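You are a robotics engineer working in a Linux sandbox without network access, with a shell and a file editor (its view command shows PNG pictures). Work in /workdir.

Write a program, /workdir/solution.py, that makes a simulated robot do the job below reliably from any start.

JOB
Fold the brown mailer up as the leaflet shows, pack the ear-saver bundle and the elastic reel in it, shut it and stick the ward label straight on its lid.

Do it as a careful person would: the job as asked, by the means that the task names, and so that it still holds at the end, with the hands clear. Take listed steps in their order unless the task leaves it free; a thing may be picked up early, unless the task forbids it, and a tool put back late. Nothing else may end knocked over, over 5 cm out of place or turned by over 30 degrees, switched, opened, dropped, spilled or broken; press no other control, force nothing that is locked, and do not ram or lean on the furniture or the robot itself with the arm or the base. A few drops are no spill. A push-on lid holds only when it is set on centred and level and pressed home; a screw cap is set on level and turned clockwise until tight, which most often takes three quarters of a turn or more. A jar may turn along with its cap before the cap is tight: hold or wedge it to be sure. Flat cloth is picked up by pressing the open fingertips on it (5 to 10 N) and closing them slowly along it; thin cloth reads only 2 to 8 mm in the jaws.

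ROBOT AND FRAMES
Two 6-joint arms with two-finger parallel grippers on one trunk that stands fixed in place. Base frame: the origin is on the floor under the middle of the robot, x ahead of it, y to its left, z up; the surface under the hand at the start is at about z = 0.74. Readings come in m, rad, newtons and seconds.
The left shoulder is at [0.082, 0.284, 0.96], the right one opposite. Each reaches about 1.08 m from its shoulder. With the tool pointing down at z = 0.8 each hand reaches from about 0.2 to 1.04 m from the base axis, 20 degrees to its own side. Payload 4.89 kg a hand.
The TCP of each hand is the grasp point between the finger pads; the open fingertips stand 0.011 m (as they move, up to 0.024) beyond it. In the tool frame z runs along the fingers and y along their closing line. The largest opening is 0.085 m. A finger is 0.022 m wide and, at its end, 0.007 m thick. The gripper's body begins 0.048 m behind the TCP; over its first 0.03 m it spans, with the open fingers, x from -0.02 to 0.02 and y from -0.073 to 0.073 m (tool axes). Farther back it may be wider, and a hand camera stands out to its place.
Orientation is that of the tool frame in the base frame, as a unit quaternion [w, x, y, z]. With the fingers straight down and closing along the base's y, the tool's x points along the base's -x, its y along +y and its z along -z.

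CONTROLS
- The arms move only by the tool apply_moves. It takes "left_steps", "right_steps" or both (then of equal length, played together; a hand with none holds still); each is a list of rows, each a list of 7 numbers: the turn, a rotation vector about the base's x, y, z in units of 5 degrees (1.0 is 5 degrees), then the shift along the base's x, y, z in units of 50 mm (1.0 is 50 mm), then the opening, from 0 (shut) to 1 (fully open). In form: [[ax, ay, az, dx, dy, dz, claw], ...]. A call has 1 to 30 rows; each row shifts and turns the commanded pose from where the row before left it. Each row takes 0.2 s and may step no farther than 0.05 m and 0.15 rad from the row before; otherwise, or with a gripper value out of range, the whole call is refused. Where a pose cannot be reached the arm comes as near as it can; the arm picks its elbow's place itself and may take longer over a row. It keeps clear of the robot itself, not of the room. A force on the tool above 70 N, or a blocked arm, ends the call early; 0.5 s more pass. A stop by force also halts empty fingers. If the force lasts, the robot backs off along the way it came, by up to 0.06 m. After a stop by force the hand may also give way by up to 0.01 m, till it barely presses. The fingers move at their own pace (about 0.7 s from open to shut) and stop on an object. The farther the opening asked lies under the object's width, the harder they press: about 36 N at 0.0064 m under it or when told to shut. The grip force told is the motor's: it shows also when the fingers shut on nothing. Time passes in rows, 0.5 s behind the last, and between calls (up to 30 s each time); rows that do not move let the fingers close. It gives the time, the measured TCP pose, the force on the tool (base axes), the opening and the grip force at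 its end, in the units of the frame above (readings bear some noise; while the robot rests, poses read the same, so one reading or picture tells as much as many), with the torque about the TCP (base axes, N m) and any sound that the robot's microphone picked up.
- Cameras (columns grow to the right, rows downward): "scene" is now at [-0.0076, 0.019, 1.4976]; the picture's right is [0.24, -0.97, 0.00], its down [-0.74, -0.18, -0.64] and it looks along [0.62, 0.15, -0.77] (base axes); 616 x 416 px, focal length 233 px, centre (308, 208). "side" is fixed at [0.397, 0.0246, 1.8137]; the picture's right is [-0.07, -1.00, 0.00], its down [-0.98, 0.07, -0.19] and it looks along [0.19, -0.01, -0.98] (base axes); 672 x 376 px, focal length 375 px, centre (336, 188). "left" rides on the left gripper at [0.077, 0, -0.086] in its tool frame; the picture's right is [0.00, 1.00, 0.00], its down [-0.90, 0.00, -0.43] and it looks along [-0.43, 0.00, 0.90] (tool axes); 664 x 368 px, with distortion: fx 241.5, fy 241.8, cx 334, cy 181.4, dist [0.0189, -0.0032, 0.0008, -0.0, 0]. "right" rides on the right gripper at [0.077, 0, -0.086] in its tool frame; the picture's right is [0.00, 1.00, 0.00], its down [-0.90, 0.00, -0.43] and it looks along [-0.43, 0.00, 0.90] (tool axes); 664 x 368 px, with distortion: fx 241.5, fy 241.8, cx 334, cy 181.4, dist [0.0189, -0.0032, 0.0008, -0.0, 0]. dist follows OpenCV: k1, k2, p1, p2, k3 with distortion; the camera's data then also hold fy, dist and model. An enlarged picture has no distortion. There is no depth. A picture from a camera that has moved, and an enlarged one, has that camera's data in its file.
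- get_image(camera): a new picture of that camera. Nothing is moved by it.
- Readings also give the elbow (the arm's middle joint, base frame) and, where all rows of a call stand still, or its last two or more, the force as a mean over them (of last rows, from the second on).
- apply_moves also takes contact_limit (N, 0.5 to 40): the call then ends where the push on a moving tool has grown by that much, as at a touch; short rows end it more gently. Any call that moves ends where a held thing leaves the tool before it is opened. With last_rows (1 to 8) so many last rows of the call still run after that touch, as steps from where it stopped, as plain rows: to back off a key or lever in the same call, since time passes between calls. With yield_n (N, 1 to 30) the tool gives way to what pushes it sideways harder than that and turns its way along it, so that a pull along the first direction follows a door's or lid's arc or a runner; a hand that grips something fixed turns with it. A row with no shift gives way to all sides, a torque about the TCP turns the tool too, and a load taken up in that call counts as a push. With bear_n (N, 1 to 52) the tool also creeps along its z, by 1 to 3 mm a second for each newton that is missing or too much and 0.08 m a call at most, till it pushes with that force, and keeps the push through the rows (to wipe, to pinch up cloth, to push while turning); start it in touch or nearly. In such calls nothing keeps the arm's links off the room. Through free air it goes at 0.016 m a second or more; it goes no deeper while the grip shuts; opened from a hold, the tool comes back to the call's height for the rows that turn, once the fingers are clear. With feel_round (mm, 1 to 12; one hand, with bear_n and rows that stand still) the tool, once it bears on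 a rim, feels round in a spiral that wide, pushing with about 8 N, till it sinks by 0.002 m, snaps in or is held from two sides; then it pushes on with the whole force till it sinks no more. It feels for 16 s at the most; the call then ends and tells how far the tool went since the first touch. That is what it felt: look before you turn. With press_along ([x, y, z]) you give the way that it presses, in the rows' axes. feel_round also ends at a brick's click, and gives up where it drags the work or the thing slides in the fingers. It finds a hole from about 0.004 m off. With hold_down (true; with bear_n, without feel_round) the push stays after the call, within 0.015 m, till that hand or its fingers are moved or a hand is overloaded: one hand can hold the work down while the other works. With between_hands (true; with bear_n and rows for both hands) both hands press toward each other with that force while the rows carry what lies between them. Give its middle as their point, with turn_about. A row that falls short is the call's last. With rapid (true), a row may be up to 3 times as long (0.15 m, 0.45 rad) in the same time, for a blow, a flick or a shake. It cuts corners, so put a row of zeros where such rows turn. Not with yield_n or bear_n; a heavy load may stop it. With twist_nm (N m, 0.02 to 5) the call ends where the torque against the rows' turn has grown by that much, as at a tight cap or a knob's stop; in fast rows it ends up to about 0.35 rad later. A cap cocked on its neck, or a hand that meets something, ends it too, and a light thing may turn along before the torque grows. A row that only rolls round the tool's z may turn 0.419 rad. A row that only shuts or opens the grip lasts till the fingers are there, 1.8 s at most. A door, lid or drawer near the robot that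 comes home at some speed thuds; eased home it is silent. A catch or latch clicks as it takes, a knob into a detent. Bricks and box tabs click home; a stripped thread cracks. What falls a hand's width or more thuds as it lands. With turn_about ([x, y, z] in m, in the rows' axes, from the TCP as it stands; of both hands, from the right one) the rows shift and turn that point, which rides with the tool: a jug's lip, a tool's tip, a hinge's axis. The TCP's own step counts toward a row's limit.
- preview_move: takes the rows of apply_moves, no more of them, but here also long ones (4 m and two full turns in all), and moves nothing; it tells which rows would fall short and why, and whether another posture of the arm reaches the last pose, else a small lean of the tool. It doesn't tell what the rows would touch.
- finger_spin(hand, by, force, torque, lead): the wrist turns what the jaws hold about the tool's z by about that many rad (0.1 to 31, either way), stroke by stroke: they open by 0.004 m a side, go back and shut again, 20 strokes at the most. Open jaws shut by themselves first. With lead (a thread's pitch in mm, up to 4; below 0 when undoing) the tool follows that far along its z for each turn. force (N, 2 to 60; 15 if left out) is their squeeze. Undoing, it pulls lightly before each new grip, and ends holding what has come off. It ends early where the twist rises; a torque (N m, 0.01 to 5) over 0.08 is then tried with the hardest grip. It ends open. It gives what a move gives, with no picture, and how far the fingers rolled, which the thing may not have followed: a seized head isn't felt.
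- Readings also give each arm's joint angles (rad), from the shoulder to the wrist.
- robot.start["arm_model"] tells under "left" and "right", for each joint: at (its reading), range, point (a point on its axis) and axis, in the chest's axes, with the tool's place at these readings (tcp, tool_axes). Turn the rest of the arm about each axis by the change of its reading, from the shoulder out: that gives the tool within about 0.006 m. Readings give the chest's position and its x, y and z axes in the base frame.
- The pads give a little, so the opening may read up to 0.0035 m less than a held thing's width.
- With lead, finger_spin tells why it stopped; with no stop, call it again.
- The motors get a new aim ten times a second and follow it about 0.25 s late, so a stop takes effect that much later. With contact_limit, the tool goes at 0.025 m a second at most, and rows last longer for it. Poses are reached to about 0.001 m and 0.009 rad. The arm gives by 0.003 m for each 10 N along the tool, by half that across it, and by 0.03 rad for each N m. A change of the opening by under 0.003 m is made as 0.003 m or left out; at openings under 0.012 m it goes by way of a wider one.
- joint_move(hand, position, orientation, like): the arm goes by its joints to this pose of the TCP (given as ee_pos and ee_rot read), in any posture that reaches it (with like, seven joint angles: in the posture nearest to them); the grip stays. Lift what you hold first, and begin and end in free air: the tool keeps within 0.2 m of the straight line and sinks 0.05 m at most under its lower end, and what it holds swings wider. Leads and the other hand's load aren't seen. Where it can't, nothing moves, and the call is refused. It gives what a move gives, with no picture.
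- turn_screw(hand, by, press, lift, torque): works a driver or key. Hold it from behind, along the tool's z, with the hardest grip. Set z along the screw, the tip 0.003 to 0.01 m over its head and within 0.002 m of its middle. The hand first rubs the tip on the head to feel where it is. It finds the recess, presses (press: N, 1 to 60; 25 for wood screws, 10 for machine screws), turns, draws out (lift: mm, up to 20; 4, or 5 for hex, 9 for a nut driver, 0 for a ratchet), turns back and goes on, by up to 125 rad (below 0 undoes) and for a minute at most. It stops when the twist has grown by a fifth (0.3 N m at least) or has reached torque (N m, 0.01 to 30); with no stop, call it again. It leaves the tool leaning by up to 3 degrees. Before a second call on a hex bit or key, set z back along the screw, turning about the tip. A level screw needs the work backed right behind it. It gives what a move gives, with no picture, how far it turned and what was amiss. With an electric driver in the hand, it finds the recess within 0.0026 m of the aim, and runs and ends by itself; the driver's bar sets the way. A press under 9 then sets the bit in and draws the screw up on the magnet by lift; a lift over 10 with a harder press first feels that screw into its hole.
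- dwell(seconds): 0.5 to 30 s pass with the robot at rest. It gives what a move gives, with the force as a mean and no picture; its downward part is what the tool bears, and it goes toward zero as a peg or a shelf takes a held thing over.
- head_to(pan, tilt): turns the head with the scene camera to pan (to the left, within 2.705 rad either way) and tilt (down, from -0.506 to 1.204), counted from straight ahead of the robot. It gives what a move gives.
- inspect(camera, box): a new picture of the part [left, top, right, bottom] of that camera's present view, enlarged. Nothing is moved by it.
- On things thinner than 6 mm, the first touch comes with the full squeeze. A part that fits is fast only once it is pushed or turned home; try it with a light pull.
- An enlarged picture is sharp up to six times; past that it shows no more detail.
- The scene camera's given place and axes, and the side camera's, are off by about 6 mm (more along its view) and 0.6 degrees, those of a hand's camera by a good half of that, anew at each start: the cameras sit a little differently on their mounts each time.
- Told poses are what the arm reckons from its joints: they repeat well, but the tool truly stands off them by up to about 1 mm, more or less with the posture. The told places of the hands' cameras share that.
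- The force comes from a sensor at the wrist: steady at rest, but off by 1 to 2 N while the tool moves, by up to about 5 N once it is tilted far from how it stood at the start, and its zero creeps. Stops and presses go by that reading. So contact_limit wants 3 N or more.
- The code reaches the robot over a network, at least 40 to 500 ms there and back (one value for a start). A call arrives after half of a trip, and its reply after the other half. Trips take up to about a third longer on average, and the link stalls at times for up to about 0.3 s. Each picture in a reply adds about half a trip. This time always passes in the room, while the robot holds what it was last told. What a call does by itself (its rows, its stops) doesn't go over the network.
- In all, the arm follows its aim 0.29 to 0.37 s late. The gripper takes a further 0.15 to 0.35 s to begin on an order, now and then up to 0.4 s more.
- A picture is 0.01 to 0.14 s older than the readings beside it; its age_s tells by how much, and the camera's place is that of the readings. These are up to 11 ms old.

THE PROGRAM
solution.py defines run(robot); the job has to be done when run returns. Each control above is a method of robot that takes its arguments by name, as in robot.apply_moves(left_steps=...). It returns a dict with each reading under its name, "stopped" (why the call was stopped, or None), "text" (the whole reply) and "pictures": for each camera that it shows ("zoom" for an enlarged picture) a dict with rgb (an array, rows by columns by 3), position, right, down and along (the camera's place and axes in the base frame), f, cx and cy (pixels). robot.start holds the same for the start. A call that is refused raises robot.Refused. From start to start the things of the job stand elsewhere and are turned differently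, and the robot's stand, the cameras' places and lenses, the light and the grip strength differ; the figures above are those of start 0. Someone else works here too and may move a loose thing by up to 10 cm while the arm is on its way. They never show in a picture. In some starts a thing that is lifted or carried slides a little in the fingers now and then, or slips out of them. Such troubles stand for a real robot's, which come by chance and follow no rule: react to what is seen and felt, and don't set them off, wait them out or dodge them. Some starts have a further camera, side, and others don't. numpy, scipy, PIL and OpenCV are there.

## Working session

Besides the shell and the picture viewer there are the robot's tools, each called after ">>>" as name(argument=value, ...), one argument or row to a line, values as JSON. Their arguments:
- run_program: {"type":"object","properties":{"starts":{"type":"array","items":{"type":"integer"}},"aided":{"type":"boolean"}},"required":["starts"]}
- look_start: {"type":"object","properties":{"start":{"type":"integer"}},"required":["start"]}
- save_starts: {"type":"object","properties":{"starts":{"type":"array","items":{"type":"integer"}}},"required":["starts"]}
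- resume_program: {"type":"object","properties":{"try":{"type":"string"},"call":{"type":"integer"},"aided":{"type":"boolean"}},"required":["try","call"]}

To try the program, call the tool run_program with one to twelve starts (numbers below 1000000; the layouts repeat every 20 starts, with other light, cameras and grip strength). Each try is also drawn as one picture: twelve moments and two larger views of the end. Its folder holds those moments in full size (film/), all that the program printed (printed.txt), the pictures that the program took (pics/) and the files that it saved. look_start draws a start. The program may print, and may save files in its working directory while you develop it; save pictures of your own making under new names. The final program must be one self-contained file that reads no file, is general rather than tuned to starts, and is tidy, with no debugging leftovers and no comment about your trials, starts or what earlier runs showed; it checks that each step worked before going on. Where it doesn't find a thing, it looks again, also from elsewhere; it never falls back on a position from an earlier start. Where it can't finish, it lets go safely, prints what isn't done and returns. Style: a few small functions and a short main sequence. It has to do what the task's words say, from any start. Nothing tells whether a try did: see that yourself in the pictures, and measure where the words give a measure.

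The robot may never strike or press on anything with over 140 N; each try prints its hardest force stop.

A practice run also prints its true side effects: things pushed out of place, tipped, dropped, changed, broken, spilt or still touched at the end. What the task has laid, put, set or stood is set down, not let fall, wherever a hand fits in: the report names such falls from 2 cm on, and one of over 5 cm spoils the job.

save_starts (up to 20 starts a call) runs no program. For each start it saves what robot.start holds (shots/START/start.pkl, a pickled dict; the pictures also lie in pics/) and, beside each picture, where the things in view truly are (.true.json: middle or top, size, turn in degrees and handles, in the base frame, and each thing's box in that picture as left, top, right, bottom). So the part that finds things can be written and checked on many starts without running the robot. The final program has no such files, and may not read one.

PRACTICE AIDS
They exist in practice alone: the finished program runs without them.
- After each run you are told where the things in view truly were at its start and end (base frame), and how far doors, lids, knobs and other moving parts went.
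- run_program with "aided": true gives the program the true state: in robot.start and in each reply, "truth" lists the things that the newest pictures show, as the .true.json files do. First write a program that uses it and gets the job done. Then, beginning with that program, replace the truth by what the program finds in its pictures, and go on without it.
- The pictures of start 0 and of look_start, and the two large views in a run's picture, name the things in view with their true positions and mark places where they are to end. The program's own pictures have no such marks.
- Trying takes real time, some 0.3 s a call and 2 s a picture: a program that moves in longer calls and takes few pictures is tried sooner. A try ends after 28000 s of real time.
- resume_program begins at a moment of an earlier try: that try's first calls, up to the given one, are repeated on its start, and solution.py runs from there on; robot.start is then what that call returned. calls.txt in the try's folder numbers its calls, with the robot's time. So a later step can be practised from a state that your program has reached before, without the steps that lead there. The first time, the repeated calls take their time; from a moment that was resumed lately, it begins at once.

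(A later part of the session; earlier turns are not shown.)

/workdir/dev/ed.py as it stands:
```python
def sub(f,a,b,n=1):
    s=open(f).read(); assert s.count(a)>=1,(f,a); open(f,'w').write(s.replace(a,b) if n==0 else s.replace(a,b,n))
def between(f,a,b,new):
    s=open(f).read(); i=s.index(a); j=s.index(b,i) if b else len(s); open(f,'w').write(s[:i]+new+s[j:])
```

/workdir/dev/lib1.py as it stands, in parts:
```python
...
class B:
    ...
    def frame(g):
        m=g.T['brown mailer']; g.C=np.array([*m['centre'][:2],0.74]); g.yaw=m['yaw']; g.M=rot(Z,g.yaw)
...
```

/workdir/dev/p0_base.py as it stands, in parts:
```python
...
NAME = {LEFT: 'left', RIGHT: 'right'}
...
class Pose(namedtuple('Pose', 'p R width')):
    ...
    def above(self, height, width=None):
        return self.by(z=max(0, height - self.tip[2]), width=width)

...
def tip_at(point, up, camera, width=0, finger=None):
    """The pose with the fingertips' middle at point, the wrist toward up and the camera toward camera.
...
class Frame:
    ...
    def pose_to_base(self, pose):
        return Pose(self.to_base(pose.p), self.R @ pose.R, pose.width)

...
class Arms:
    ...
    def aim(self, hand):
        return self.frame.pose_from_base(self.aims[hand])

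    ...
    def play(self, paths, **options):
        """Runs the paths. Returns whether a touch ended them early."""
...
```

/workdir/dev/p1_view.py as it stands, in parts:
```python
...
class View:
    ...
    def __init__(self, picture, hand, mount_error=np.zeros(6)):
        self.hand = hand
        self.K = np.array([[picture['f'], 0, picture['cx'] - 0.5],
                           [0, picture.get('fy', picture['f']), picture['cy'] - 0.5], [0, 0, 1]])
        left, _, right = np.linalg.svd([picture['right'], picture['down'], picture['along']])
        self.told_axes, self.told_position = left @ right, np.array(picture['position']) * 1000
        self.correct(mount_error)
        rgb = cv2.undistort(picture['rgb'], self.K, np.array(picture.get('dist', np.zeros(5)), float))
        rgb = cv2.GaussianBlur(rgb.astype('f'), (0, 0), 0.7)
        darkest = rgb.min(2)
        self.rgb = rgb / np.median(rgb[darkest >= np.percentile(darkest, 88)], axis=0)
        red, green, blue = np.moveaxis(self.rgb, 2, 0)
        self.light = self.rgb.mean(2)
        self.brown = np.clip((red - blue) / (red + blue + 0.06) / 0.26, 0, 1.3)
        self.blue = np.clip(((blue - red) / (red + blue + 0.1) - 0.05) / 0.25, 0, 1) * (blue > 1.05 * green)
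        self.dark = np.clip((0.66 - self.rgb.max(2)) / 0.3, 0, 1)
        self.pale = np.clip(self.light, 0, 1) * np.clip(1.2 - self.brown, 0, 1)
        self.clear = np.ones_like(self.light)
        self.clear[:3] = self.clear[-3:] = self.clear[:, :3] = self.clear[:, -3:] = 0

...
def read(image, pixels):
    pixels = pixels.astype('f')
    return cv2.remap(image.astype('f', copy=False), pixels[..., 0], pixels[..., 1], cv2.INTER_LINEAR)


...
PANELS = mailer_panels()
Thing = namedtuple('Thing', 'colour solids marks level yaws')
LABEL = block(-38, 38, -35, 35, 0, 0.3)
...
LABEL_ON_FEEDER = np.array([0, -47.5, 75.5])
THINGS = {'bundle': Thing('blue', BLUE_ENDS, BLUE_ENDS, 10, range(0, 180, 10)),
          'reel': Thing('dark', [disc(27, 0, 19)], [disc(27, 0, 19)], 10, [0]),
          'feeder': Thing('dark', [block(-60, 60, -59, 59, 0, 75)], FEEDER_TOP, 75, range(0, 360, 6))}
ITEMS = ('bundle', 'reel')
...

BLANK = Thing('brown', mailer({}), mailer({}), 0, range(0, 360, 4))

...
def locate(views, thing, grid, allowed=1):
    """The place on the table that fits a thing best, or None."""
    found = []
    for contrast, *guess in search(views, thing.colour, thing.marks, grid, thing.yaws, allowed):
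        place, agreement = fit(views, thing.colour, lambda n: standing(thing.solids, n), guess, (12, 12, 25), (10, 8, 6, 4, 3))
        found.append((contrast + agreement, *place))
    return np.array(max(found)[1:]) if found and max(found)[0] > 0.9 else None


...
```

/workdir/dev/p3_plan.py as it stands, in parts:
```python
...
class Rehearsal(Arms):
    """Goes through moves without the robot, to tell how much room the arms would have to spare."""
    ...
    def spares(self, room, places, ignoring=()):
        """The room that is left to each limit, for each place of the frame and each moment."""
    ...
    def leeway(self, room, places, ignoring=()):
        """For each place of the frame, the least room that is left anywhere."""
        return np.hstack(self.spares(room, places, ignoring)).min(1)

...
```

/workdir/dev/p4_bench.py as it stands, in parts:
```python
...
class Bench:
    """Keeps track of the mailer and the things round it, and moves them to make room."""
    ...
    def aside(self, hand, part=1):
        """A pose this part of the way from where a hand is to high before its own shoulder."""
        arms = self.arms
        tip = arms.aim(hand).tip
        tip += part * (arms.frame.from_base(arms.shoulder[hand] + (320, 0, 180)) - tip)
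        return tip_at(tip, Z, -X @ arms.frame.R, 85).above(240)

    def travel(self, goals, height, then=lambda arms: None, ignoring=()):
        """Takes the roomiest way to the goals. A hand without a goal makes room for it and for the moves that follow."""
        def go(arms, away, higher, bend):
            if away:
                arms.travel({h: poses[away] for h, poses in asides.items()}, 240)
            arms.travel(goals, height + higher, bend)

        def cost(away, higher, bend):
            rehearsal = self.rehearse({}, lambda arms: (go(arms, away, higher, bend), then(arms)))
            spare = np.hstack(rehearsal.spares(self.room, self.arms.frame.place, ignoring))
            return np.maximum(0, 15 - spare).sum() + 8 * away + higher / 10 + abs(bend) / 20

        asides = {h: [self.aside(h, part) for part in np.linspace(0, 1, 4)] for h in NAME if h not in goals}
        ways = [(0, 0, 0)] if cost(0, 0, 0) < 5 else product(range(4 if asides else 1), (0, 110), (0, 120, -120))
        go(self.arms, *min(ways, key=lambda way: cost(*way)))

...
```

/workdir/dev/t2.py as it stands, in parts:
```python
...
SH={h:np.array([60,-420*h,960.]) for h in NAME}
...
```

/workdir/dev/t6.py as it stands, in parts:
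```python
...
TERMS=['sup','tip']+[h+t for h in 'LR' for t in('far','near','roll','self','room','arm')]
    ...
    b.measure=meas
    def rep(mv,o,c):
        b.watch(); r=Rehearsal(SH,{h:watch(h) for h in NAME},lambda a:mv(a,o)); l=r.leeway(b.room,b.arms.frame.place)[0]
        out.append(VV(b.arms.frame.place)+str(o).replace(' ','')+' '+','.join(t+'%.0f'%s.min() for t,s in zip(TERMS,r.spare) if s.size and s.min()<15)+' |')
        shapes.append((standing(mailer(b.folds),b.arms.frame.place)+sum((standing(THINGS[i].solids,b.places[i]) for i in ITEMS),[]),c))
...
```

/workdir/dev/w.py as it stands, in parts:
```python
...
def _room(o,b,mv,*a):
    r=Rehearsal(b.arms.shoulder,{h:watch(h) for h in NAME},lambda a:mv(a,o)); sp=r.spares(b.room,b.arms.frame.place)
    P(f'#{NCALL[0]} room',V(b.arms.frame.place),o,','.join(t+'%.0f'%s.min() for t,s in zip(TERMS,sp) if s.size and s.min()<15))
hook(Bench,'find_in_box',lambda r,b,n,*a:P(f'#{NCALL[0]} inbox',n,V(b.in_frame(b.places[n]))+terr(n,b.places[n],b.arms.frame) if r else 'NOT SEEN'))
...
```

View /tmp/a.png

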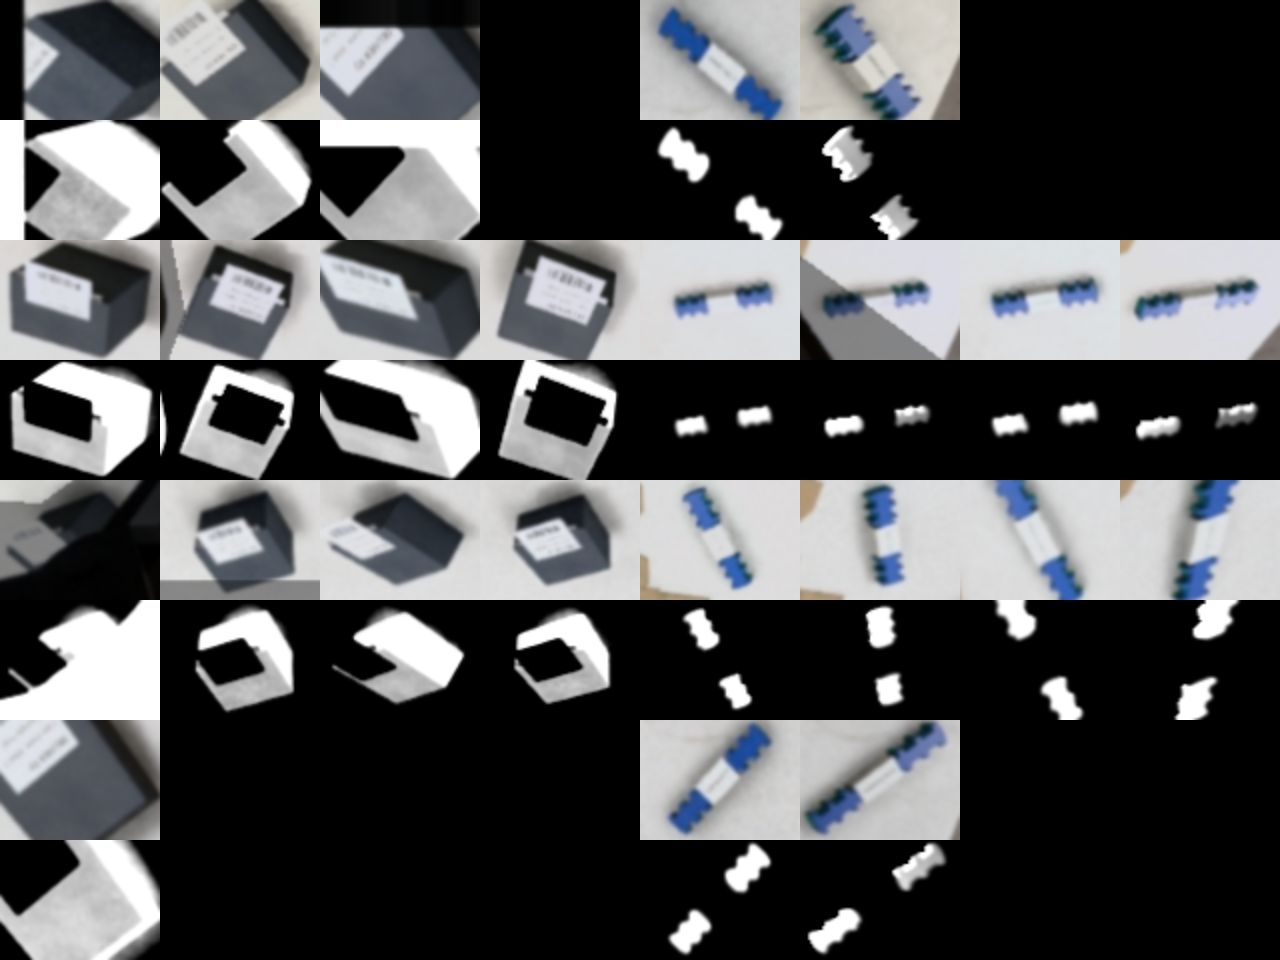

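```bash
cd /workdir/dev && sed -i 's|self.dark = np.clip((0.66 - self.rgb.max(2)) / 0.3, 0, 1)|self.dark = np.clip((0.67 - self.rgb.max(2)) / 0.22, 0, 1)|; s|self.blue = np.clip(((blue - red) / (red + blue + 0.1) - 0.05) / 0.25, 0, 1)|self.blue = np.clip(((blue - red) / (red + blue + 0.1) - 0.05) / 0.19, 0, 1)|' p1_view.py && (python t10.py ../runs/044* > /tmp/o1 2>&1 & python t10.py ../runs/045*54 ../runs/050*{43,55} > /tmp/o2 2>&1; wait); cat /tmp/o1 /tmp/o2
```

```text
start40 [ 1. -1.  0.] [-1. -0.] [-0. -1. -2.] 1.50/0.63 1.01/0.00 1.53/0.00 1.37/0.55
start41 [-3. -0. -0.] [-3. -0.] [-11.  -2.   1.] 1.46/0.00 1.30/0.67 1.48/0.78 1.37/0.66
start42 [-0.  7. -5.] [6. 5.] [-2. -1.  2.] 1.17/0.53 1.08/0.00 1.13/0.91 1.24/0.71
start43 [ 8.  3. -0.] [8. 3.] [9. 5. 1.] 1.19/0.48 1.19/0.80 1.43/0.73 1.02/0.72
start46 [-2.  0. -0.] [-1. -2.] [-4. -0.  0.] 1.64/0.59 1.36/0.72 1.66/0.93 1.43/0.67
start47 [-1. -2. -1.] [ 0. -3.] [-4. -6. -3.] 1.40/0.00 1.13/0.58 1.52/0.95 1.23/0.55
start50 [-4.  0. -1.] [-6.  1.] [-10.   3.   3.] 1.73/0.62 1.19/0.68 1.70/0.00 1.23/0.61
start51 [ 1. -2. -0.] [ 1. -2.] [ 3. -3.  0.] 1.43/0.00 1.24/0.68 1.52/0.74 1.09/0.67
start53 [ 2.  2. -0.] [1. 0.] [-5.  1. -1.] 1.76/0.57 1.12/0.70 1.61/0.89 1.28/0.80
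start56 [2. 4. 0.] [2. 3.] [-2.  1.  5.] 1.54/0.52 1.33/0.69 1.58/0.70 1.25/0.66
start54 [-0.  1.  0.] [ 1. -1.] [-0.  5. -2.] 1.56/0.52 1.13/0.68 1.54/0.68 1.45/0.53
start43 [ 8.  3. -0.] [8. 3.] [8. 5. 2.] 1.21/0.48 1.20/0.80 1.42/0.74 1.01/0.72
start55 [-5. -0.  0.] [-4.  1.] [-6.  5.  1.] 1.55/0.56 1.12/0.66 1.69/0.85 1.34/0.58
```

```bash
cd /workdir/dev && python - <<'EOF'
exec(open('ed.py').read())
sub('p1_view.py',"'colour solids marks level yaws'","'colour solids marks level yaws least_score'")
sub('p1_view.py',"range(0, 180, 10)),","range(0, 180, 10), 0.9),")
sub('p1_view.py',"10, [0]),","10, [0], 1),")
sub('p1_view.py',"range(0, 360, 6))}","range(0, 360, 6), 0.9)}")
sub('p1_view.py',"0, range(0, 360, 4))","0, range(0, 360, 4), 0.9)")
sub('p1_view.py',"max(found)[0] > 0.9 else","max(found)[0] > thing.least_score else")
sub('t6.py',"l=r.leeway(b.room,b.arms.frame.place)[0]","sp=r.spares(b.room,b.arms.frame.place)")
sub('t6.py',"zip(TERMS,r.spare)","zip(TERMS,sp)")
sub('t6.py',"    def rep(mv,o,c):","""    _tr=b.travel
    def tr(goals,height,then=lambda a:None,ignoring=()):
        st={h:b.arms.aim(h) for h in NAME}; n=len(b.arms.moments); _tr(goals,height,then,ignoring); ms=b.arms.moments[n:]
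        def replay(a):
            a.play({h:[a.frame.pose_to_base(m[h]) for m in ms] for h in NAME}); then(a)
        sp=Rehearsal(SH,st,replay,b.arms.frame).spares(b.room,b.arms.frame.place,ignoring)
        bad=','.join(t+'%.0f'%s.min() for t,s in zip(TERMS,sp) if s.size and s.min()<0)
        if bad: out.append('T<'+bad+'>')
    b.travel=tr
    def rep(mv,o,c):""")
EOF
tail -5 t6.py; (python t6.py 40 42 43 46 47 > /tmp/o1 2>&1 & python t6.py 50 51 53 56 41 > /tmp/o2 2>&1; wait); cat /tmp/o1 /tmp/o2
```

```text
        rep(side_moves,b.make_room(side_moves,(-1,1)),(255,0,255)); b.folds={'front':90,'back':90,**{(n,s):90 for n in('front ear','back ear','outer wall','wall top','inner wall') for s in NAME}}
        for item in ITEMS: b.room.put(item, standing([disc(85, 0, 19)], b.places[item]))
        rep(closing_moves,b.make_room(closing_moves,[(h,w,-1) for h in NAME for w in ways_to_peel(b)]),(0,0,0))
    except Failed as e: out.append(str(e))
    print(*out,'t%.0f'%(time.time()-t0),flush=True); np.save(f'/tmp/plan{d}.npy',draw(b.room,V,shapes))
40 (656,119,78) . . . . (569,97,-50)1  | . (558,0,-80)-1  | (558,0,-80)(-1,(1,1),-1)  | t35
42 (618,-40,25) . (586,-43,-13)1 Lnear13,Larm11 | . (547,-23,-80)-1  | (547,-23,-80)(-1,(1,1),-1)  | t21
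43 (338,-408,-76) . . . (397,-248,-98)-1 Larm4,Rnear4 | . (397,-368,-98)1 Lroom10,Larm11,Rroom12 | r(622,-121,60) . (480,-135,-113)(-1,(1,1),-1)  | t208
46 (486,-344,-83) . (466,-271,-98)-1 Larm15 | . (406,-244,-83)1  | . (386,-31,-98)(-1,(1,1),-1)  | t34
47 (700,-60,19) . . . (613,30,-93)-1  | . (633,-57,-86)-1  | (633,-57,-86)(-1,(1,1),-1)  | t32
50 (568,-19,-17) . (582,-57,-25)1  | . (574,-143,-77)-1  | . (594,-143,-77)(-1,(1,-1),-1)  | t21
51 (411,-360,-150) b(603,-646,-150) r(421,-641,30) . . . T<Rarm-64> . (406,-63,-90)1  | . (466,-123,-90)-1  | . (448,-70,-105)(-1,(1,1),-1)  | t61
53 (359,-418,-101) b(520,-649,0) r(297,-709,150) . . . T<Larm-13> . (419,-84,-94)1  | . (459,-111,-86)-1  | . (541,-111,-109)(-1,(1,-1),-1)  | t69
56 (598,-3,-34) . . . . (596,-12,-101)-1  | . (635,-85,-86)-1  | (635,-85,-86)(-1,(1,1),-1)  | t24
41 (605,-134,-45) . . (645,-134,-45)1 sup13 | . (617,-203,-60)-1  | (617,-203,-60)(-1,(1,1),-1)  | t24
```

```bash
cd /workdir/dev && python - <<'EOF'
exec(open('ed.py').read())
sub('p4_bench.py',"return tip_at(tip, Z, -X @ arms.frame.R, 85).above(240)","return tip_at(tip, Z, -X @ arms.frame.R, arms.aims[hand].width).above(240)")
sub('p4_bench.py','"""Takes the roomiest way to the goals. A hand without a goal makes room for it and for the moves that follow."""','"""Takes the roomiest way to the goals. A hand that would hinder the other, then too, first stands aside."""')
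sub('p4_bench.py',"for h in NAME if h not in goals}\n        ways = [(0, 0, 0)] if cost(0, 0, 0) < 5 else product(range(4 if asides else 1),","for h in NAME if -h in goals}\n        ways = [(0, 0, 0)] if cost(0, 0, 0) < 5 else product(range(4),")
EOF
(python t6.py 51 > /tmp/o1 2>&1 & python t6.py 53 > /tmp/o2 2>&1; wait); cat /tmp/o1 /tmp/o2
```

```text
51 (411,-360,-150) b(603,-646,-150) r(421,-641,30) . . . . (406,-63,-90)1  | . (466,-123,-90)-1  | . (448,-70,-105)(-1,(1,1),-1)  | t56
53 (359,-418,-101) b(520,-649,0) r(297,-709,150) . . . . (419,-84,-94)1  | . (459,-111,-86)-1  | . (541,-111,-109)(-1,(1,-1),-1)  | t65
```

```bash
cd /workdir/dev && ./mkd
sed -i "s/if ' drag ' in l: out/if '  drag ' in L: out/; s/        l=' '.join(l.split());/        L=l; l=' '.join(l.split());/" lq
```

```text
(no output)
```

>>> run_program(
  starts=[60,61,62,63,64,65,68,69,71,72],
  aided=true,
)

```text
start 60: the program ran to its end; ended at 60 s after 28 calls; force stops 1, the hardest at 70 N; side effects: none; picture: runs/053_start60/film.png
truly, at the start (base frame, m): brown mailer middle [0.655, 0.12, 0.741], turned 78.0 degrees; ear-saver bundle middle [0.432, 0.421, 0.749], turned 24.0 degrees; brown mailer inside top [0.652, 0.121, 0.743], turned 78.0 degrees; elastic reel middle [0.528, 0.384, 0.749], turned -62.0 degrees; ward label middle [0.84, -0.185, 0.815], turned -45.0 degrees; brown mailer left wall top middle [0.619, -0.046, 0.741], turned to 0.0 degrees (shut 90.0, open 0.0); brown mailer left outer wall middle [0.627, -0.012, 0.741], turned to -0.0 degrees (shut 90.0, open 0.0); brown mailer left inner wall middle [0.612, -0.08, 0.741], turned to 0.0 degrees (shut 90.0, open 0.0); brown mailer left front ear middle [0.714, -0.021, 0.741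], turned to -0.0 degrees (shut 90.0, open 0.0); brown mailer left back ear middle [0.544, 0.016, 0.741], turned to 0.0 degrees (shut 90.0, open 0.0); brown mailer front wall middle [0.741, 0.101, 0.741], turned to 0.0 degrees (shut 90.0, open 0.0); brown mailer back wall middle [0.569, 0.139, 0.741], turned to -0.0 degrees (shut 90.0, open 0.0); brown mailer left lid wing middle [0.46, 0.044, 0.741], turned to 0.0 degrees (shut 90.0, open 0.0); label feeder middle [0.874, -0.151, 0.777], turned -45.0 degrees; brown mailer lid middle [0.485, 0.157, 0.741], turned to -0.0 degrees (shut 90.0, open 0.0); brown mailer right lid wing middle [0.509, 0.27, 0.741], turned to 0.0 degrees (shut 90.0, open 0.0)
truly, at the end (base frame, m): brown mailer middle [0.617, 0.072, 0.742], turned 48.0 degrees; ear-saver bundle middle [0.432, 0.421, 0.749], turned 24.0 degrees; brown mailer inside top [0.614, 0.075, 0.743], turned 48.0 degrees; elastic reel middle [0.528, 0.384, 0.749], turned -62.0 degrees; ward label middle [0.84, -0.185, 0.815], turned -45.0 degrees; brown mailer right lid wing middle [0.564, 0.275, 0.742], turned to 0.7 degrees (shut 90.0, open 0.0); brown mailer front wall middle [0.682, 0.013, 0.742], turned to 0.1 degrees (shut 90.0, open 0.0); brown mailer left front ear middle [0.597, -0.079, 0.742], turned to 0.3 degrees (shut 90.0, open 0.0); brown mailer lid middle [0.487, 0.189, 0.741], turned to 0.1 degrees (shut 90.0, open 0.0); brown mailer left outer wall middle [0.526, -0.028, 0.742], turned to 0.0 degrees (shut 90.0, open 0.0); brown mailer tuck flap middle [0.426, 0.245, 0.742], turned to 0.2 degrees (shut 90.0, open 0.0); brown mailer right back ear middle [0.636, 0.223, 0.742], turned to 0.5 degrees (shut 90.0, open 0.0); brown mailer back wall middle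 [0.551, 0.131, 0.742], turned to -0.2 degrees (shut 90.0, open 0.0); brown mailer left wall top middle [0.503, -0.054, 0.742], turned to 0.4 degrees (shut 90.0, open 0.0); brown mailer left inner wall middle [0.48, -0.079, 0.742], turned to 0.0 degrees (shut 90.0, open 0.0); brown mailer left back ear middle [0.469, 0.038, 0.742], turned to 0.1 degrees (shut 90.0, open 0.0)
truly, parts that move: brown mailer left wall top turns from 90 (shut) to 0 (open) degrees: 0 at the start, 0 to 0.6 on the way, 0.4 at the end; brown mailer left outer wall turns from 90 (shut) to 0 (open) degrees: -0 at the start, -0 to -0 on the way, 0 at the end; brown mailer left inner wall turns from 90 (shut) to 0 (open) degrees: 0 at the start, 0 to 0 on the way, 0 at the end; brown mailer left front ear turns from 90 (shut) to 0 (open) degrees: -0 at the start, -0 to 0.3 on the way, 0.3 at the end; brown mailer left back ear turns from 90 (shut) to 0 (open) degrees: 0 at the start, 0 to 0.1 on the way, 0.1 at the end; brown mailer front wall turns from 90 (shut) to 0 (open) degrees: 0 at the start, 0 to 0.1 on the way, 0.1 at the end; brown mailer back wall turns from 90 (shut) to 0 (open) degrees: -0 at the start, -0.2 to -0 on the way, -0.2 at the end; brown mailer left lid wing turns from 90 (shut) to 0 (open) degrees: 0 at the start, 0 to 0.1 on the way, 0.1 at the end

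start 61: the program ran to its end; ended at 584 s after 263 calls; force stops 0; side effects: none; picture: runs/053_start61/film.png
truly, at the start (base frame, m): brown mailer middle [0.607, -0.133, 0.741], turned -45.0 degrees; ear-saver bundle middle [0.463, 0.137, 0.749], turned -53.0 degrees; brown mailer inside top [0.609, -0.13, 0.743], turned -45.0 degrees; elastic reel middle [0.637, 0.224, 0.749], turned 166.0 degrees; ward label middle [0.874, -0.198, 0.815], turned -75.0 degrees; small stock carton middle [0.735, 0.439, 0.785], turned -45.0 degrees; brown mailer right front ear middle [0.633, -0.283, 0.741], turned to -0.0 degrees (shut 90.0, open 0.0); brown mailer right outer wall middle [0.702, -0.229, 0.741], turned to -0.0 degrees (shut 90.0, open 0.0); brown mailer right wall top middle [0.726, -0.253, 0.741], turned to 0.0 degrees (shut 90.0, open 0.0); brown mailer right inner wall middle [0.751, -0.278, 0.741], turned to 0.0 degrees (shut 90.0, open 0.0); brown mailer front wall middle [0.544, -0.195, 0.741], turned to 0.0 degrees (shut 90.0, open 0.0); brown mailer right back ear middle [0.756, -0.16, 0.741], turned to 0.0 degrees (shut 90.0, open 0.0); brown mailer back wall middle [0.669, -0.071, 0.741], turned to -0.0 degrees (shut 90.0, open 0.0); brown mailer left lid wing middle [0.649, 0.072, 0.741], turned to 0.0 degrees (shut 90.0, open 0.0); label feeder middle [0.92, -0.186, 0.777], turned -75.0 degrees; brown mailer right lid wing middle [0.812, -0.091, 0.741], turned to 0.0 degrees (shut 90.0, open 0.0)
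truly, at the end (base frame, m): ward label middle [0.668, -0.196, 0.804], turned -62.0 degrees; brown mailer left wall top middle [0.599, -0.094, 0.804], turned to 90.9 degrees (shut 90.0, open 0.0); brown mailer right wall top middle [0.702, -0.267, 0.804], turned to 91.7 degrees (shut 90.0, open 0.0); brown mailer left outer wall middle [0.598, -0.092, 0.773], turned to 89.6 degrees (shut 90.0, open 0.0); brown mailer right outer wall middle [0.703, -0.27, 0.773], turned to 89.6 degrees (shut 90.0, open 0.0); brown mailer left lid wing middle [0.607, -0.105, 0.78], turned to 103.0 degrees (shut 90.0, open 0.0); brown mailer left inner wall middle [0.601, -0.098, 0.773], turned to 88.5 degrees (shut 90.0, open 0.0); brown mailer right lid wing middle [0.696, -0.255, 0.78], turned to 103.0 degrees (shut 90.0, open 0.0); brown mailer right inner wall middle [0.7, -0.263, 0.773], turned to 87.7 degrees (shut 90.0, open 0.0); brown mailer lid middle [0.651, -0.18, 0.802], turned to 91.5 degrees (shut 90.0, open 0.0); brown mailer front wall middle [0.602, -0.21, 0.773], turned to 89.4 degrees (shut 90.0, open 0.0); brown mailer back wall middle [0.699, -0.152, 0.773], turned to 90.9 degrees (shut 90.0, open 0.0); label feeder middle [0.927, -0.179, 0.777], turned -76.0 degrees
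truly, parts that move: brown mailer right front ear turns from 90 (shut) to 0 (open) degrees: -0 at the start, -0.1 to 162 on the way, 89.5 at the end; brown mailer right outer wall turns from 90 (shut) to 0 (open) degrees: -0 at the start, -0 to 90.4 on the way, 89.6 at the end; brown mailer right wall top turns from 90 (shut) to 0 (open) degrees: 0 at the start, -0.8 to 92 on the way, 91.7 at the end; brown mailer right inner wall turns from 90 (shut) to 0 (open) degrees: 0 at the start, 0 to 100.2 on the way, 87.7 at the end; brown mailer front wall turns from 90 (shut) to 0 (open) degrees: 0 at the start, 0 to 133.3 on the way, 89.4 at the end; brown mailer right back ear turns from 90 (shut) to 0 (open) degrees: 0 at the start, -61.5 to 156.2 on the way, 89.5 at the end; brown mailer back wall turns from 90 (shut) to 0 (open) degrees: -0 at the start, -0 to 157 on the way, 90.9 at the end; brown mailer left lid wing turns from 90 (shut) to 0 (open) degrees: 0 at the start, 0 to 172 on the way, 103 at the end

start 62: the program ran to its end; ended at 539 s after 277 calls; force stops 0; side effects: none; picture: runs/053_start62/film.png
truly, at the start (base frame, m): brown mailer middle [0.617, -0.036, 0.741], turned 25.0 degrees; ear-saver bundle middle [0.781, 0.238, 0.749], turned 101.0 degrees; brown mailer inside top [0.616, -0.032, 0.743], turned 25.0 degrees; elastic reel middle [0.634, 0.296, 0.749], turned -39.0 degrees; ward label middle [0.732, -0.345, 0.815], turned -116.0 degrees; brown mailer front wall middle [0.654, -0.116, 0.741], turned to 0.0 degrees (shut 90.0, open 0.0); label feeder middle [0.776, -0.366, 0.777], turned -116.0 degrees; brown mailer right front ear middle [0.767, -0.063, 0.741], turned to -0.0 degrees (shut 90.0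, open 0.0); brown mailer left front ear middle [0.54, -0.167, 0.741], turned to -0.0 degrees (shut 90.0, open 0.0); brown mailer tuck flap middle [0.51, 0.198, 0.741], turned to -0.0 degrees (shut 90.0, open 0.0); brown mailer lid middle [0.545, 0.123, 0.741], turned to -0.0 degrees (shut 90.0, open 0.0); brown mailer right lid wing middle [0.649, 0.171, 0.741], turned to 0.0 degrees (shut 90.0, open 0.0); brown mailer right outer wall middle [0.74, 0.02, 0.741], turned to -0.0 degrees (shut 90.0, open 0.0); brown mailer left outer wall middle [0.495, -0.092, 0.741], turned to -0.0 degrees (shut 90.0, open 0.0); brown mailer right wall top middle [0.772, 0.035, 0.741], turned to 0.0 degrees (shut 90.0, open 0.0); brown mailer left wall top middle [0.463, -0.107, 0.741], turned to -0.0 degrees (shut 90.0, open 0.0)
truly, at the end (base frame, m): ward label middle [0.527, -0.053, 0.804], turned -82.0 degrees; brown mailer left wall top middle [0.514, 0.067, 0.804], turned to 91.2 degrees (shut 90.0, open 0.0); brown mailer right wall top middle [0.54, -0.131, 0.804], turned to 94.1 degrees (shut 90.0, open 0.0); brown mailer left outer wall middle [0.514, 0.071, 0.773], turned to 89.6 degrees (shut 90.0, open 0.0); brown mailer right outer wall middle [0.541, -0.134, 0.773], turned to 89.6 degrees (shut 90.0, open 0.0); brown mailer left lid wing middle [0.517, 0.054, 0.78], turned to 103.2 degrees (shut 90.0, open 0.0); brown mailer left inner wall middle [0.515, 0.064, 0.773], turned to 88.2 degrees (shut 90.0, open 0.0); brown mailer right lid wing middle [0.54, -0.118, 0.78], turned to 103.2 degrees (shut 90.0, open 0.0); brown mailer right inner wall middle [0.54, -0.127, 0.773], turned to 85.2 degrees (shut 90.0, open 0.0); brown mailer lid middle [0.528, -0.032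, 0.802], turned to 91.5 degrees (shut 90.0, open 0.0); brown mailer front wall middle [0.471, -0.039, 0.773], turned to 89.4 degrees (shut 90.0, open 0.0); brown mailer back wall middle [0.583, -0.025, 0.773], turned to 90.9 degrees (shut 90.0, open 0.0); label feeder middle [0.775, -0.365, 0.777], turned -116.0 degrees
truly, parts that move: brown mailer front wall turns from 90 (shut) to 0 (open) degrees: 0 at the start, 0 to 134.6 on the way, 89.4 at the end; brown mailer right front ear turns from 90 (shut) to 0 (open) degrees: -0 at the start, -0.6 to 165 on the way, 89.5 at the end; brown mailer left front ear turns from 90 (shut) to 0 (open) degrees: -0 at the start, -0.6 to 158.3 on the way, 89.5 at the end; brown mailer tuck flap turns from 90 (shut) to 0 (open) degrees: -0 at the start, -0 to 113.7 on the way, 88.1 at the end; brown mailer lid turns from 90 (shut) to 0 (open) degrees: -0 at the start, -1.3 to 91.5 on the way, 91.5 at the end; brown mailer right lid wing turns from 90 (shut) to 0 (open) degrees: 0 at the start, 0 to 172 on the way, 103.2 at the end; brown mailer right outer wall turns from 90 (shut) to 0 (open) degrees: -0 at the start, -0.1 to 90.4 on the way, 89.6 at the end; brown mailer left outer wall turns from 90 (shut) to 0 (open) degrees: -0 at the start, -0 to 90.4 on the way, 89.6 at the end

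start 63: the program ran to its end; ended at 800 s after 358 calls; force stops 1, the hardest at 70 N; side effects: none; picture: runs/053_start63/film.png
truly, at the start (base frame, m): brown mailer middle [0.332, -0.404, 0.741], turned -76.0 degrees; ear-saver bundle middle [0.3, -0.061, 0.749], turned -128.0 degrees; brown mailer inside top [0.336, -0.403, 0.743], turned -76.0 degrees; elastic reel middle [0.514, -0.084, 0.749], turned -74.0 degrees; ward label middle [0.501, -0.752, 0.815], turned -54.0 degrees; brown mailer right back ear middle [0.447, -0.504, 0.741], turned to 0.0 degrees (shut 90.0, open 0.0); brown mailer right lid wing middle [0.53, -0.472, 0.741], turned to 0.0 degrees (shut 90.0, open 0.0); brown mailer right wall top middle [0.374, -0.569, 0.741], turned to 0.0 degrees (shut 90.0, open 0.0); brown mailer right outer wall middle [0.365, -0.535, 0.741], turned to -0.0 degrees (shut 90.0, open 0.0); brown mailer right inner wall middle [0.383, -0.602, 0.741], turned to 0.0 degrees (shut 90.0, open 0.0); label feeder middle [0.54, -0.724, 0.777], turned -54.0 degrees; brown mailer back wall middle [0.417, -0.382, 0.741], turned to -0.0 degrees (shut 90.0, open 0.0); brown mailer lid middle [0.501, -0.361, 0.741], turned to -0.0 degrees (shut 90.0, open 0.0); brown mailer tuck flap middle [0.581, -0.34, 0.741], turned to -0.0 degrees (shut 90.0, open 0.0); brown mailer right front ear middle [0.279, -0.547, 0.741], turned to -0.0 degrees (shut 90.0, open 0.0); leaflet middle [0.782, -0.427, 0.873], turned -92.0 degrees
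truly, at the end (base frame, m): ward label middle [0.429, -0.101, 0.804], turned -106.0 degrees; brown mailer left wall top middle [0.463, 0.016, 0.804], turned to 92.4 degrees (shut 90.0, open 0.0); brown mailer right wall top middle [0.412, -0.177, 0.804], turned to 92.3 degrees (shut 90.0, open 0.0); brown mailer left outer wall middle [0.464, 0.02, 0.773], turned to 89.6 degrees (shut 90.0, open 0.0); brown mailer right outer wall middle [0.411, -0.181, 0.773], turned to 89.6 degrees (shut 90.0, open 0.0); brown mailer left lid wing middle [0.461, 0.003, 0.78], turned to 103.2 degrees (shut 90.0, open 0.0); brown mailer left inner wall middle [0.462, 0.013, 0.773], turned to 86.9 degrees (shut 90.0, open 0.0); brown mailer right lid wing middle [0.417, -0.165, 0.78], turned to 103.2 degrees (shut 90.0, open 0.0); brown mailer right inner wall middle [0.413, -0.174, 0.773], turned to 87.0 degrees (shut 90.0, open 0.0); brown mailer lid middle [0.438, -0.081, 0.802], turned to 91.5 degrees (shut 90.0, open 0.0); brown mailer front wall middle [0.383, -0.066, 0.773], turned to 89.5 degrees (shut 90.0, open 0.0); brown mailer back wall middle [0.492, -0.095, 0.773], turned to 90.9 degrees (shut 90.0, open 0.0)
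truly, parts that move: brown mailer right back ear turns from 90 (shut) to 0 (open) degrees: 0 at the start, -63.7 to 154.7 on the way, 89.5 at the end; brown mailer right lid wing turns from 90 (shut) to 0 (open) degrees: 0 at the start, 0 to 172 on the way, 103.2 at the end; brown mailer right wall top turns from 90 (shut) to 0 (open) degrees: 0 at the start, -0.4 to 94.9 on the way, 92.3 at the end; brown mailer right outer wall turns from 90 (shut) to 0 (open) degrees: -0 at the start, -0 to 90.4 on the way, 89.6 at the end; brown mailer right inner wall turns from 90 (shut) to 0 (open) degrees: 0 at the start, 0 to 105 on the way, 87 at the end; brown mailer back wall turns from 90 (shut) to 0 (open) degrees: -0 at the start, -0.1 to 157.7 on the way, 90.9 at the end; brown mailer lid turns from 90 (shut) to 0 (open) degrees: -0 at the start, -1.5 to 91.5 on the way, 91.5 at the end; brown mailer tuck flap turns from 90 (shut) to 0 (open) degrees: -0 at the start, -0 to 112.1 on the way, 88.1 at the end

start 64: the program ran to its end; ended at 374 s after 175 calls; force stops 0; side effects: none; picture: runs/053_start64/film.png
truly, at the start (base frame, m): brown mailer middle [0.655, 0.111, 0.741], turned -67.0 degrees; ear-saver bundle middle [0.416, 0.267, 0.749], turned -156.0 degrees; brown mailer inside top [0.659, 0.113, 0.743], turned -67.0 degrees; elastic reel middle [0.516, 0.423, 0.749], turned -49.0 degrees; ward label middle [0.894, -0.134, 0.815], turned -76.0 degrees; brown mailer right front ear middle [0.623, -0.038, 0.741], turned to -0.0 degrees (shut 90.0, open 0.0); brown mailer left inner wall middle [0.577, 0.3, 0.741], turned to 0.0 degrees (shut 90.0, open 0.0); brown mailer left wall top middle [0.59, 0.268, 0.741], turned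 to 0.0 degrees (shut 90.0, open 0.0); brown mailer right inner wall middle [0.733, -0.077, 0.741], turned to 0.0 degrees (shut 90.0, open 0.0); brown mailer right wall top middle [0.72, -0.046, 0.741], turned to 0.0 degrees (shut 90.0, open 0.0); brown mailer right outer wall middle [0.707, -0.014, 0.741], turned to -0.0 degrees (shut 90.0, open 0.0); brown mailer left back ear middle [0.687, 0.26, 0.741], turned to 0.0 degrees (shut 90.0, open 0.0); brown mailer left outer wall middle [0.603, 0.236, 0.741], turned to -0.0 degrees (shut 90.0, open 0.0); small stock carton middle [0.735, 0.651, 0.785], turned -45.0 degrees; brown mailer left lid wing middle [0.772, 0.285, 0.741], turned to 0.0 degrees (shut 90.0, open 0.0); brown mailer front wall middle [0.574, 0.077, 0.741], turned to 0.0 degrees (shut 90.0, open 0.0)
truly, at the end (base frame, m): brown mailer middle [0.63, -0.002, 0.741], turned -82.0 degrees; ear-saver bundle middle [0.416, 0.267, 0.749], turned -156.0 degrees; brown mailer inside top [0.634, -0.001, 0.743], turned -82.0 degrees; elastic reel middle [0.516, 0.423, 0.749], turned -49.0 degrees; ward label middle [0.894, -0.134, 0.815], turned -76.0 degrees; brown mailer tuck flap middle [0.689, 0.006, 0.942], turned to 0.2 degrees (shut 90.0, open 0.0); brown mailer left lid wing middle [0.672, 0.12, 0.86], turned to 0.3 degrees (shut 90.0, open 0.0); brown mailer right lid wing middle [0.704, -0.108, 0.86], turned to 0.5 degrees (shut 90.0, open 0.0); brown mailer lid middle [0.688, 0.006, 0.859], turned to 0.1 degrees (shut 90.0, open 0.0); brown mailer right inner wall middle [0.646, -0.117, 0.813], turned to 61.7 degrees (shut 90.0, open 0.0); brown mailer left wall top middle [0.616, 0.097, 0.805], turned to 84.0 degrees (shut 90.0, open 0.0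); brown mailer left inner wall middle [0.617, 0.094, 0.774], turned to 95.4 degrees (shut 90.0, open 0.0); brown mailer left outer wall middle [0.616, 0.101, 0.773], turned to 89.6 degrees (shut 90.0, open 0.0); brown mailer left back ear middle [0.648, 0.102, 0.772], turned to 89.5 degrees (shut 90.0, open 0.0); brown mailer left front ear middle [0.585, 0.093, 0.772], turned to 89.5 degrees (shut 90.0, open 0.0); brown mailer right back ear middle [0.676, -0.098, 0.772], turned to 85.8 degrees (shut 90.0, open 0.0)
truly, parts that move: brown mailer right front ear turns from 90 (shut) to 0 (open) degrees: -0 at the start, -0 to 161.1 on the way, 86.5 at the end; brown mailer left inner wall turns from 90 (shut) to 0 (open) degrees: 0 at the start, 0 to 101 on the way, 95.4 at the end; brown mailer left wall top turns from 90 (shut) to 0 (open) degrees: 0 at the start, -1 to 90.5 on the way, 84 at the end; brown mailer right inner wall turns from 90 (shut) to 0 (open) degrees: 0 at the start, -0.1 to 110.6 on the way, 61.7 at the end; brown mailer right wall top turns from 90 (shut) to 0 (open) degrees: 0 at the start, -0.2 to 93.3 on the way, 36.9 at the end; brown mailer right outer wall turns from 90 (shut) to 0 (open) degrees: -0 at the start, -0.1 to 90.4 on the way, 53.1 at the end; brown mailer left back ear turns from 90 (shut) to 0 (open) degrees: 0 at the start, -63.4 to 153.4 on the way, 89.5 at the end; brown mailer left outer wall turns from 90 (shut) to 0 (open) degrees: -0 at the start, -0.1 to 90.4 on the way, 89.6 at the end

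start 65: the program ran to its end; ended at 561 s after 285 calls; force stops 1, the hardest at 70 N; side effects: none; picture: runs/053_start65/film.png
truly, at the start (base frame, m): brown mailer middle [0.598, -0.018, 0.741], turned -62.0 degrees; ear-saver bundle middle [0.405, 0.177, 0.749], turned -76.0 degrees; brown mailer inside top [0.602, -0.016, 0.743], turned -62.0 degrees; elastic reel middle [0.499, 0.27, 0.749], turned 144.0 degrees; ward label middle [0.895, -0.205, 0.815], turned -66.0 degrees; brown mailer right wall top middle [0.678, -0.168, 0.741], turned to 0.0 degrees (shut 90.0, open 0.0); brown mailer right inner wall middle [0.694, -0.198, 0.741], turned to 0.0 degrees (shut 90.0, open 0.0); brown mailer right outer wall middle [0.662, -0.137, 0.741], turned to -0.0 degrees (shut 90.0, open 0.0); brown mailer right front ear middle [0.581, -0.169, 0.741], turned to -0.0 degrees (shut 90.0, open 0.0); brown mailer right back ear middle [0.734, -0.088, 0.741], turned to 0.0 degrees (shut 90.0, open 0.0); brown mailer front wall middle [0.521, -0.06, 0.741], turned to 0.0 degrees (shut 90.0, open 0.0); brown mailer right lid wing middle [0.807, -0.038, 0.741], turned to 0.0 degrees (shut 90.0, open 0.0); brown mailer back wall middle [0.676, 0.023, 0.741], turned to -0.0 degrees (shut 90.0, open 0.0); label feeder middle [0.939, -0.186, 0.777], turned -66.0 degrees; brown mailer left inner wall middle [0.502, 0.162, 0.741], turned to 0.0 degrees (shut 90.0, open 0.0); brown mailer left back ear middle [0.616, 0.133, 0.741], turned to 0.0 degrees (shut 90.0, open 0.0)
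truly, at the end (base frame, m): ward label middle [0.654, -0.149, 0.804], turned -71.0 degrees; brown mailer left wall top middle [0.617, -0.034, 0.805], turned to 88.1 degrees (shut 90.0, open 0.0); brown mailer right wall top middle [0.687, -0.222, 0.804], turned to 91.7 degrees (shut 90.0, open 0.0); brown mailer left outer wall middle [0.616, -0.031, 0.773], turned to 89.6 degrees (shut 90.0, open 0.0); brown mailer right outer wall middle [0.688, -0.225, 0.773], turned to 89.6 degrees (shut 90.0, open 0.0); brown mailer left inner wall middle [0.618, -0.038, 0.774], turned to 91.2 degrees (shut 90.0, open 0.0); brown mailer left lid wing middle [0.623, -0.047, 0.78], turned to 103.2 degrees (shut 90.0, open 0.0); brown mailer right lid wing middle [0.684, -0.209, 0.78], turned to 103.2 degrees (shut 90.0, open 0.0); brown mailer right inner wall middle [0.686, -0.219, 0.773], turned to 87.7 degrees (shut 90.0, open 0.0); brown mailer lid middle [0.653, -0.128, 0.802], turned to 91.5 degrees (shut 90.0, open 0.0); brown mailer front wall middle [0.599, -0.148, 0.773], turned to 89.4 degrees (shut 90.0, open 0.0); brown mailer back wall middle [0.705, -0.109, 0.773], turned to 90.9 degrees (shut 90.0, open 0.0); label feeder middle [0.939, -0.185, 0.777], turned -66.0 degrees
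truly, parts that move: brown mailer right wall top turns from 90 (shut) to 0 (open) degrees: 0 at the start, 0 to 91.9 on the way, 91.7 at the end; brown mailer right inner wall turns from 90 (shut) to 0 (open) degrees: 0 at the start, 0 to 100.7 on the way, 87.7 at the end; brown mailer right outer wall turns from 90 (shut) to 0 (open) degrees: -0 at the start, -0 to 90.4 on the way, 89.6 at the end; brown mailer right front ear turns from 90 (shut) to 0 (open) degrees: -0 at the start, -0 to 166.1 on the way, 89.5 at the end; brown mailer right back ear turns from 90 (shut) to 0 (open) degrees: 0 at the start, -63 to 151.2 on the way, 89.5 at the end; brown mailer front wall turns from 90 (shut) to 0 (open) degrees: 0 at the start, 0 to 133.7 on the way, 89.4 at the end; brown mailer right lid wing turns from 90 (shut) to 0 (open) degrees: 0 at the start, 0 to 172 on the way, 103.2 at the end; brown mailer back wall turns from 90 (shut) to 0 (open) degrees: -0 at the start, -0 to 157.7 on the way, 90.9 at the end

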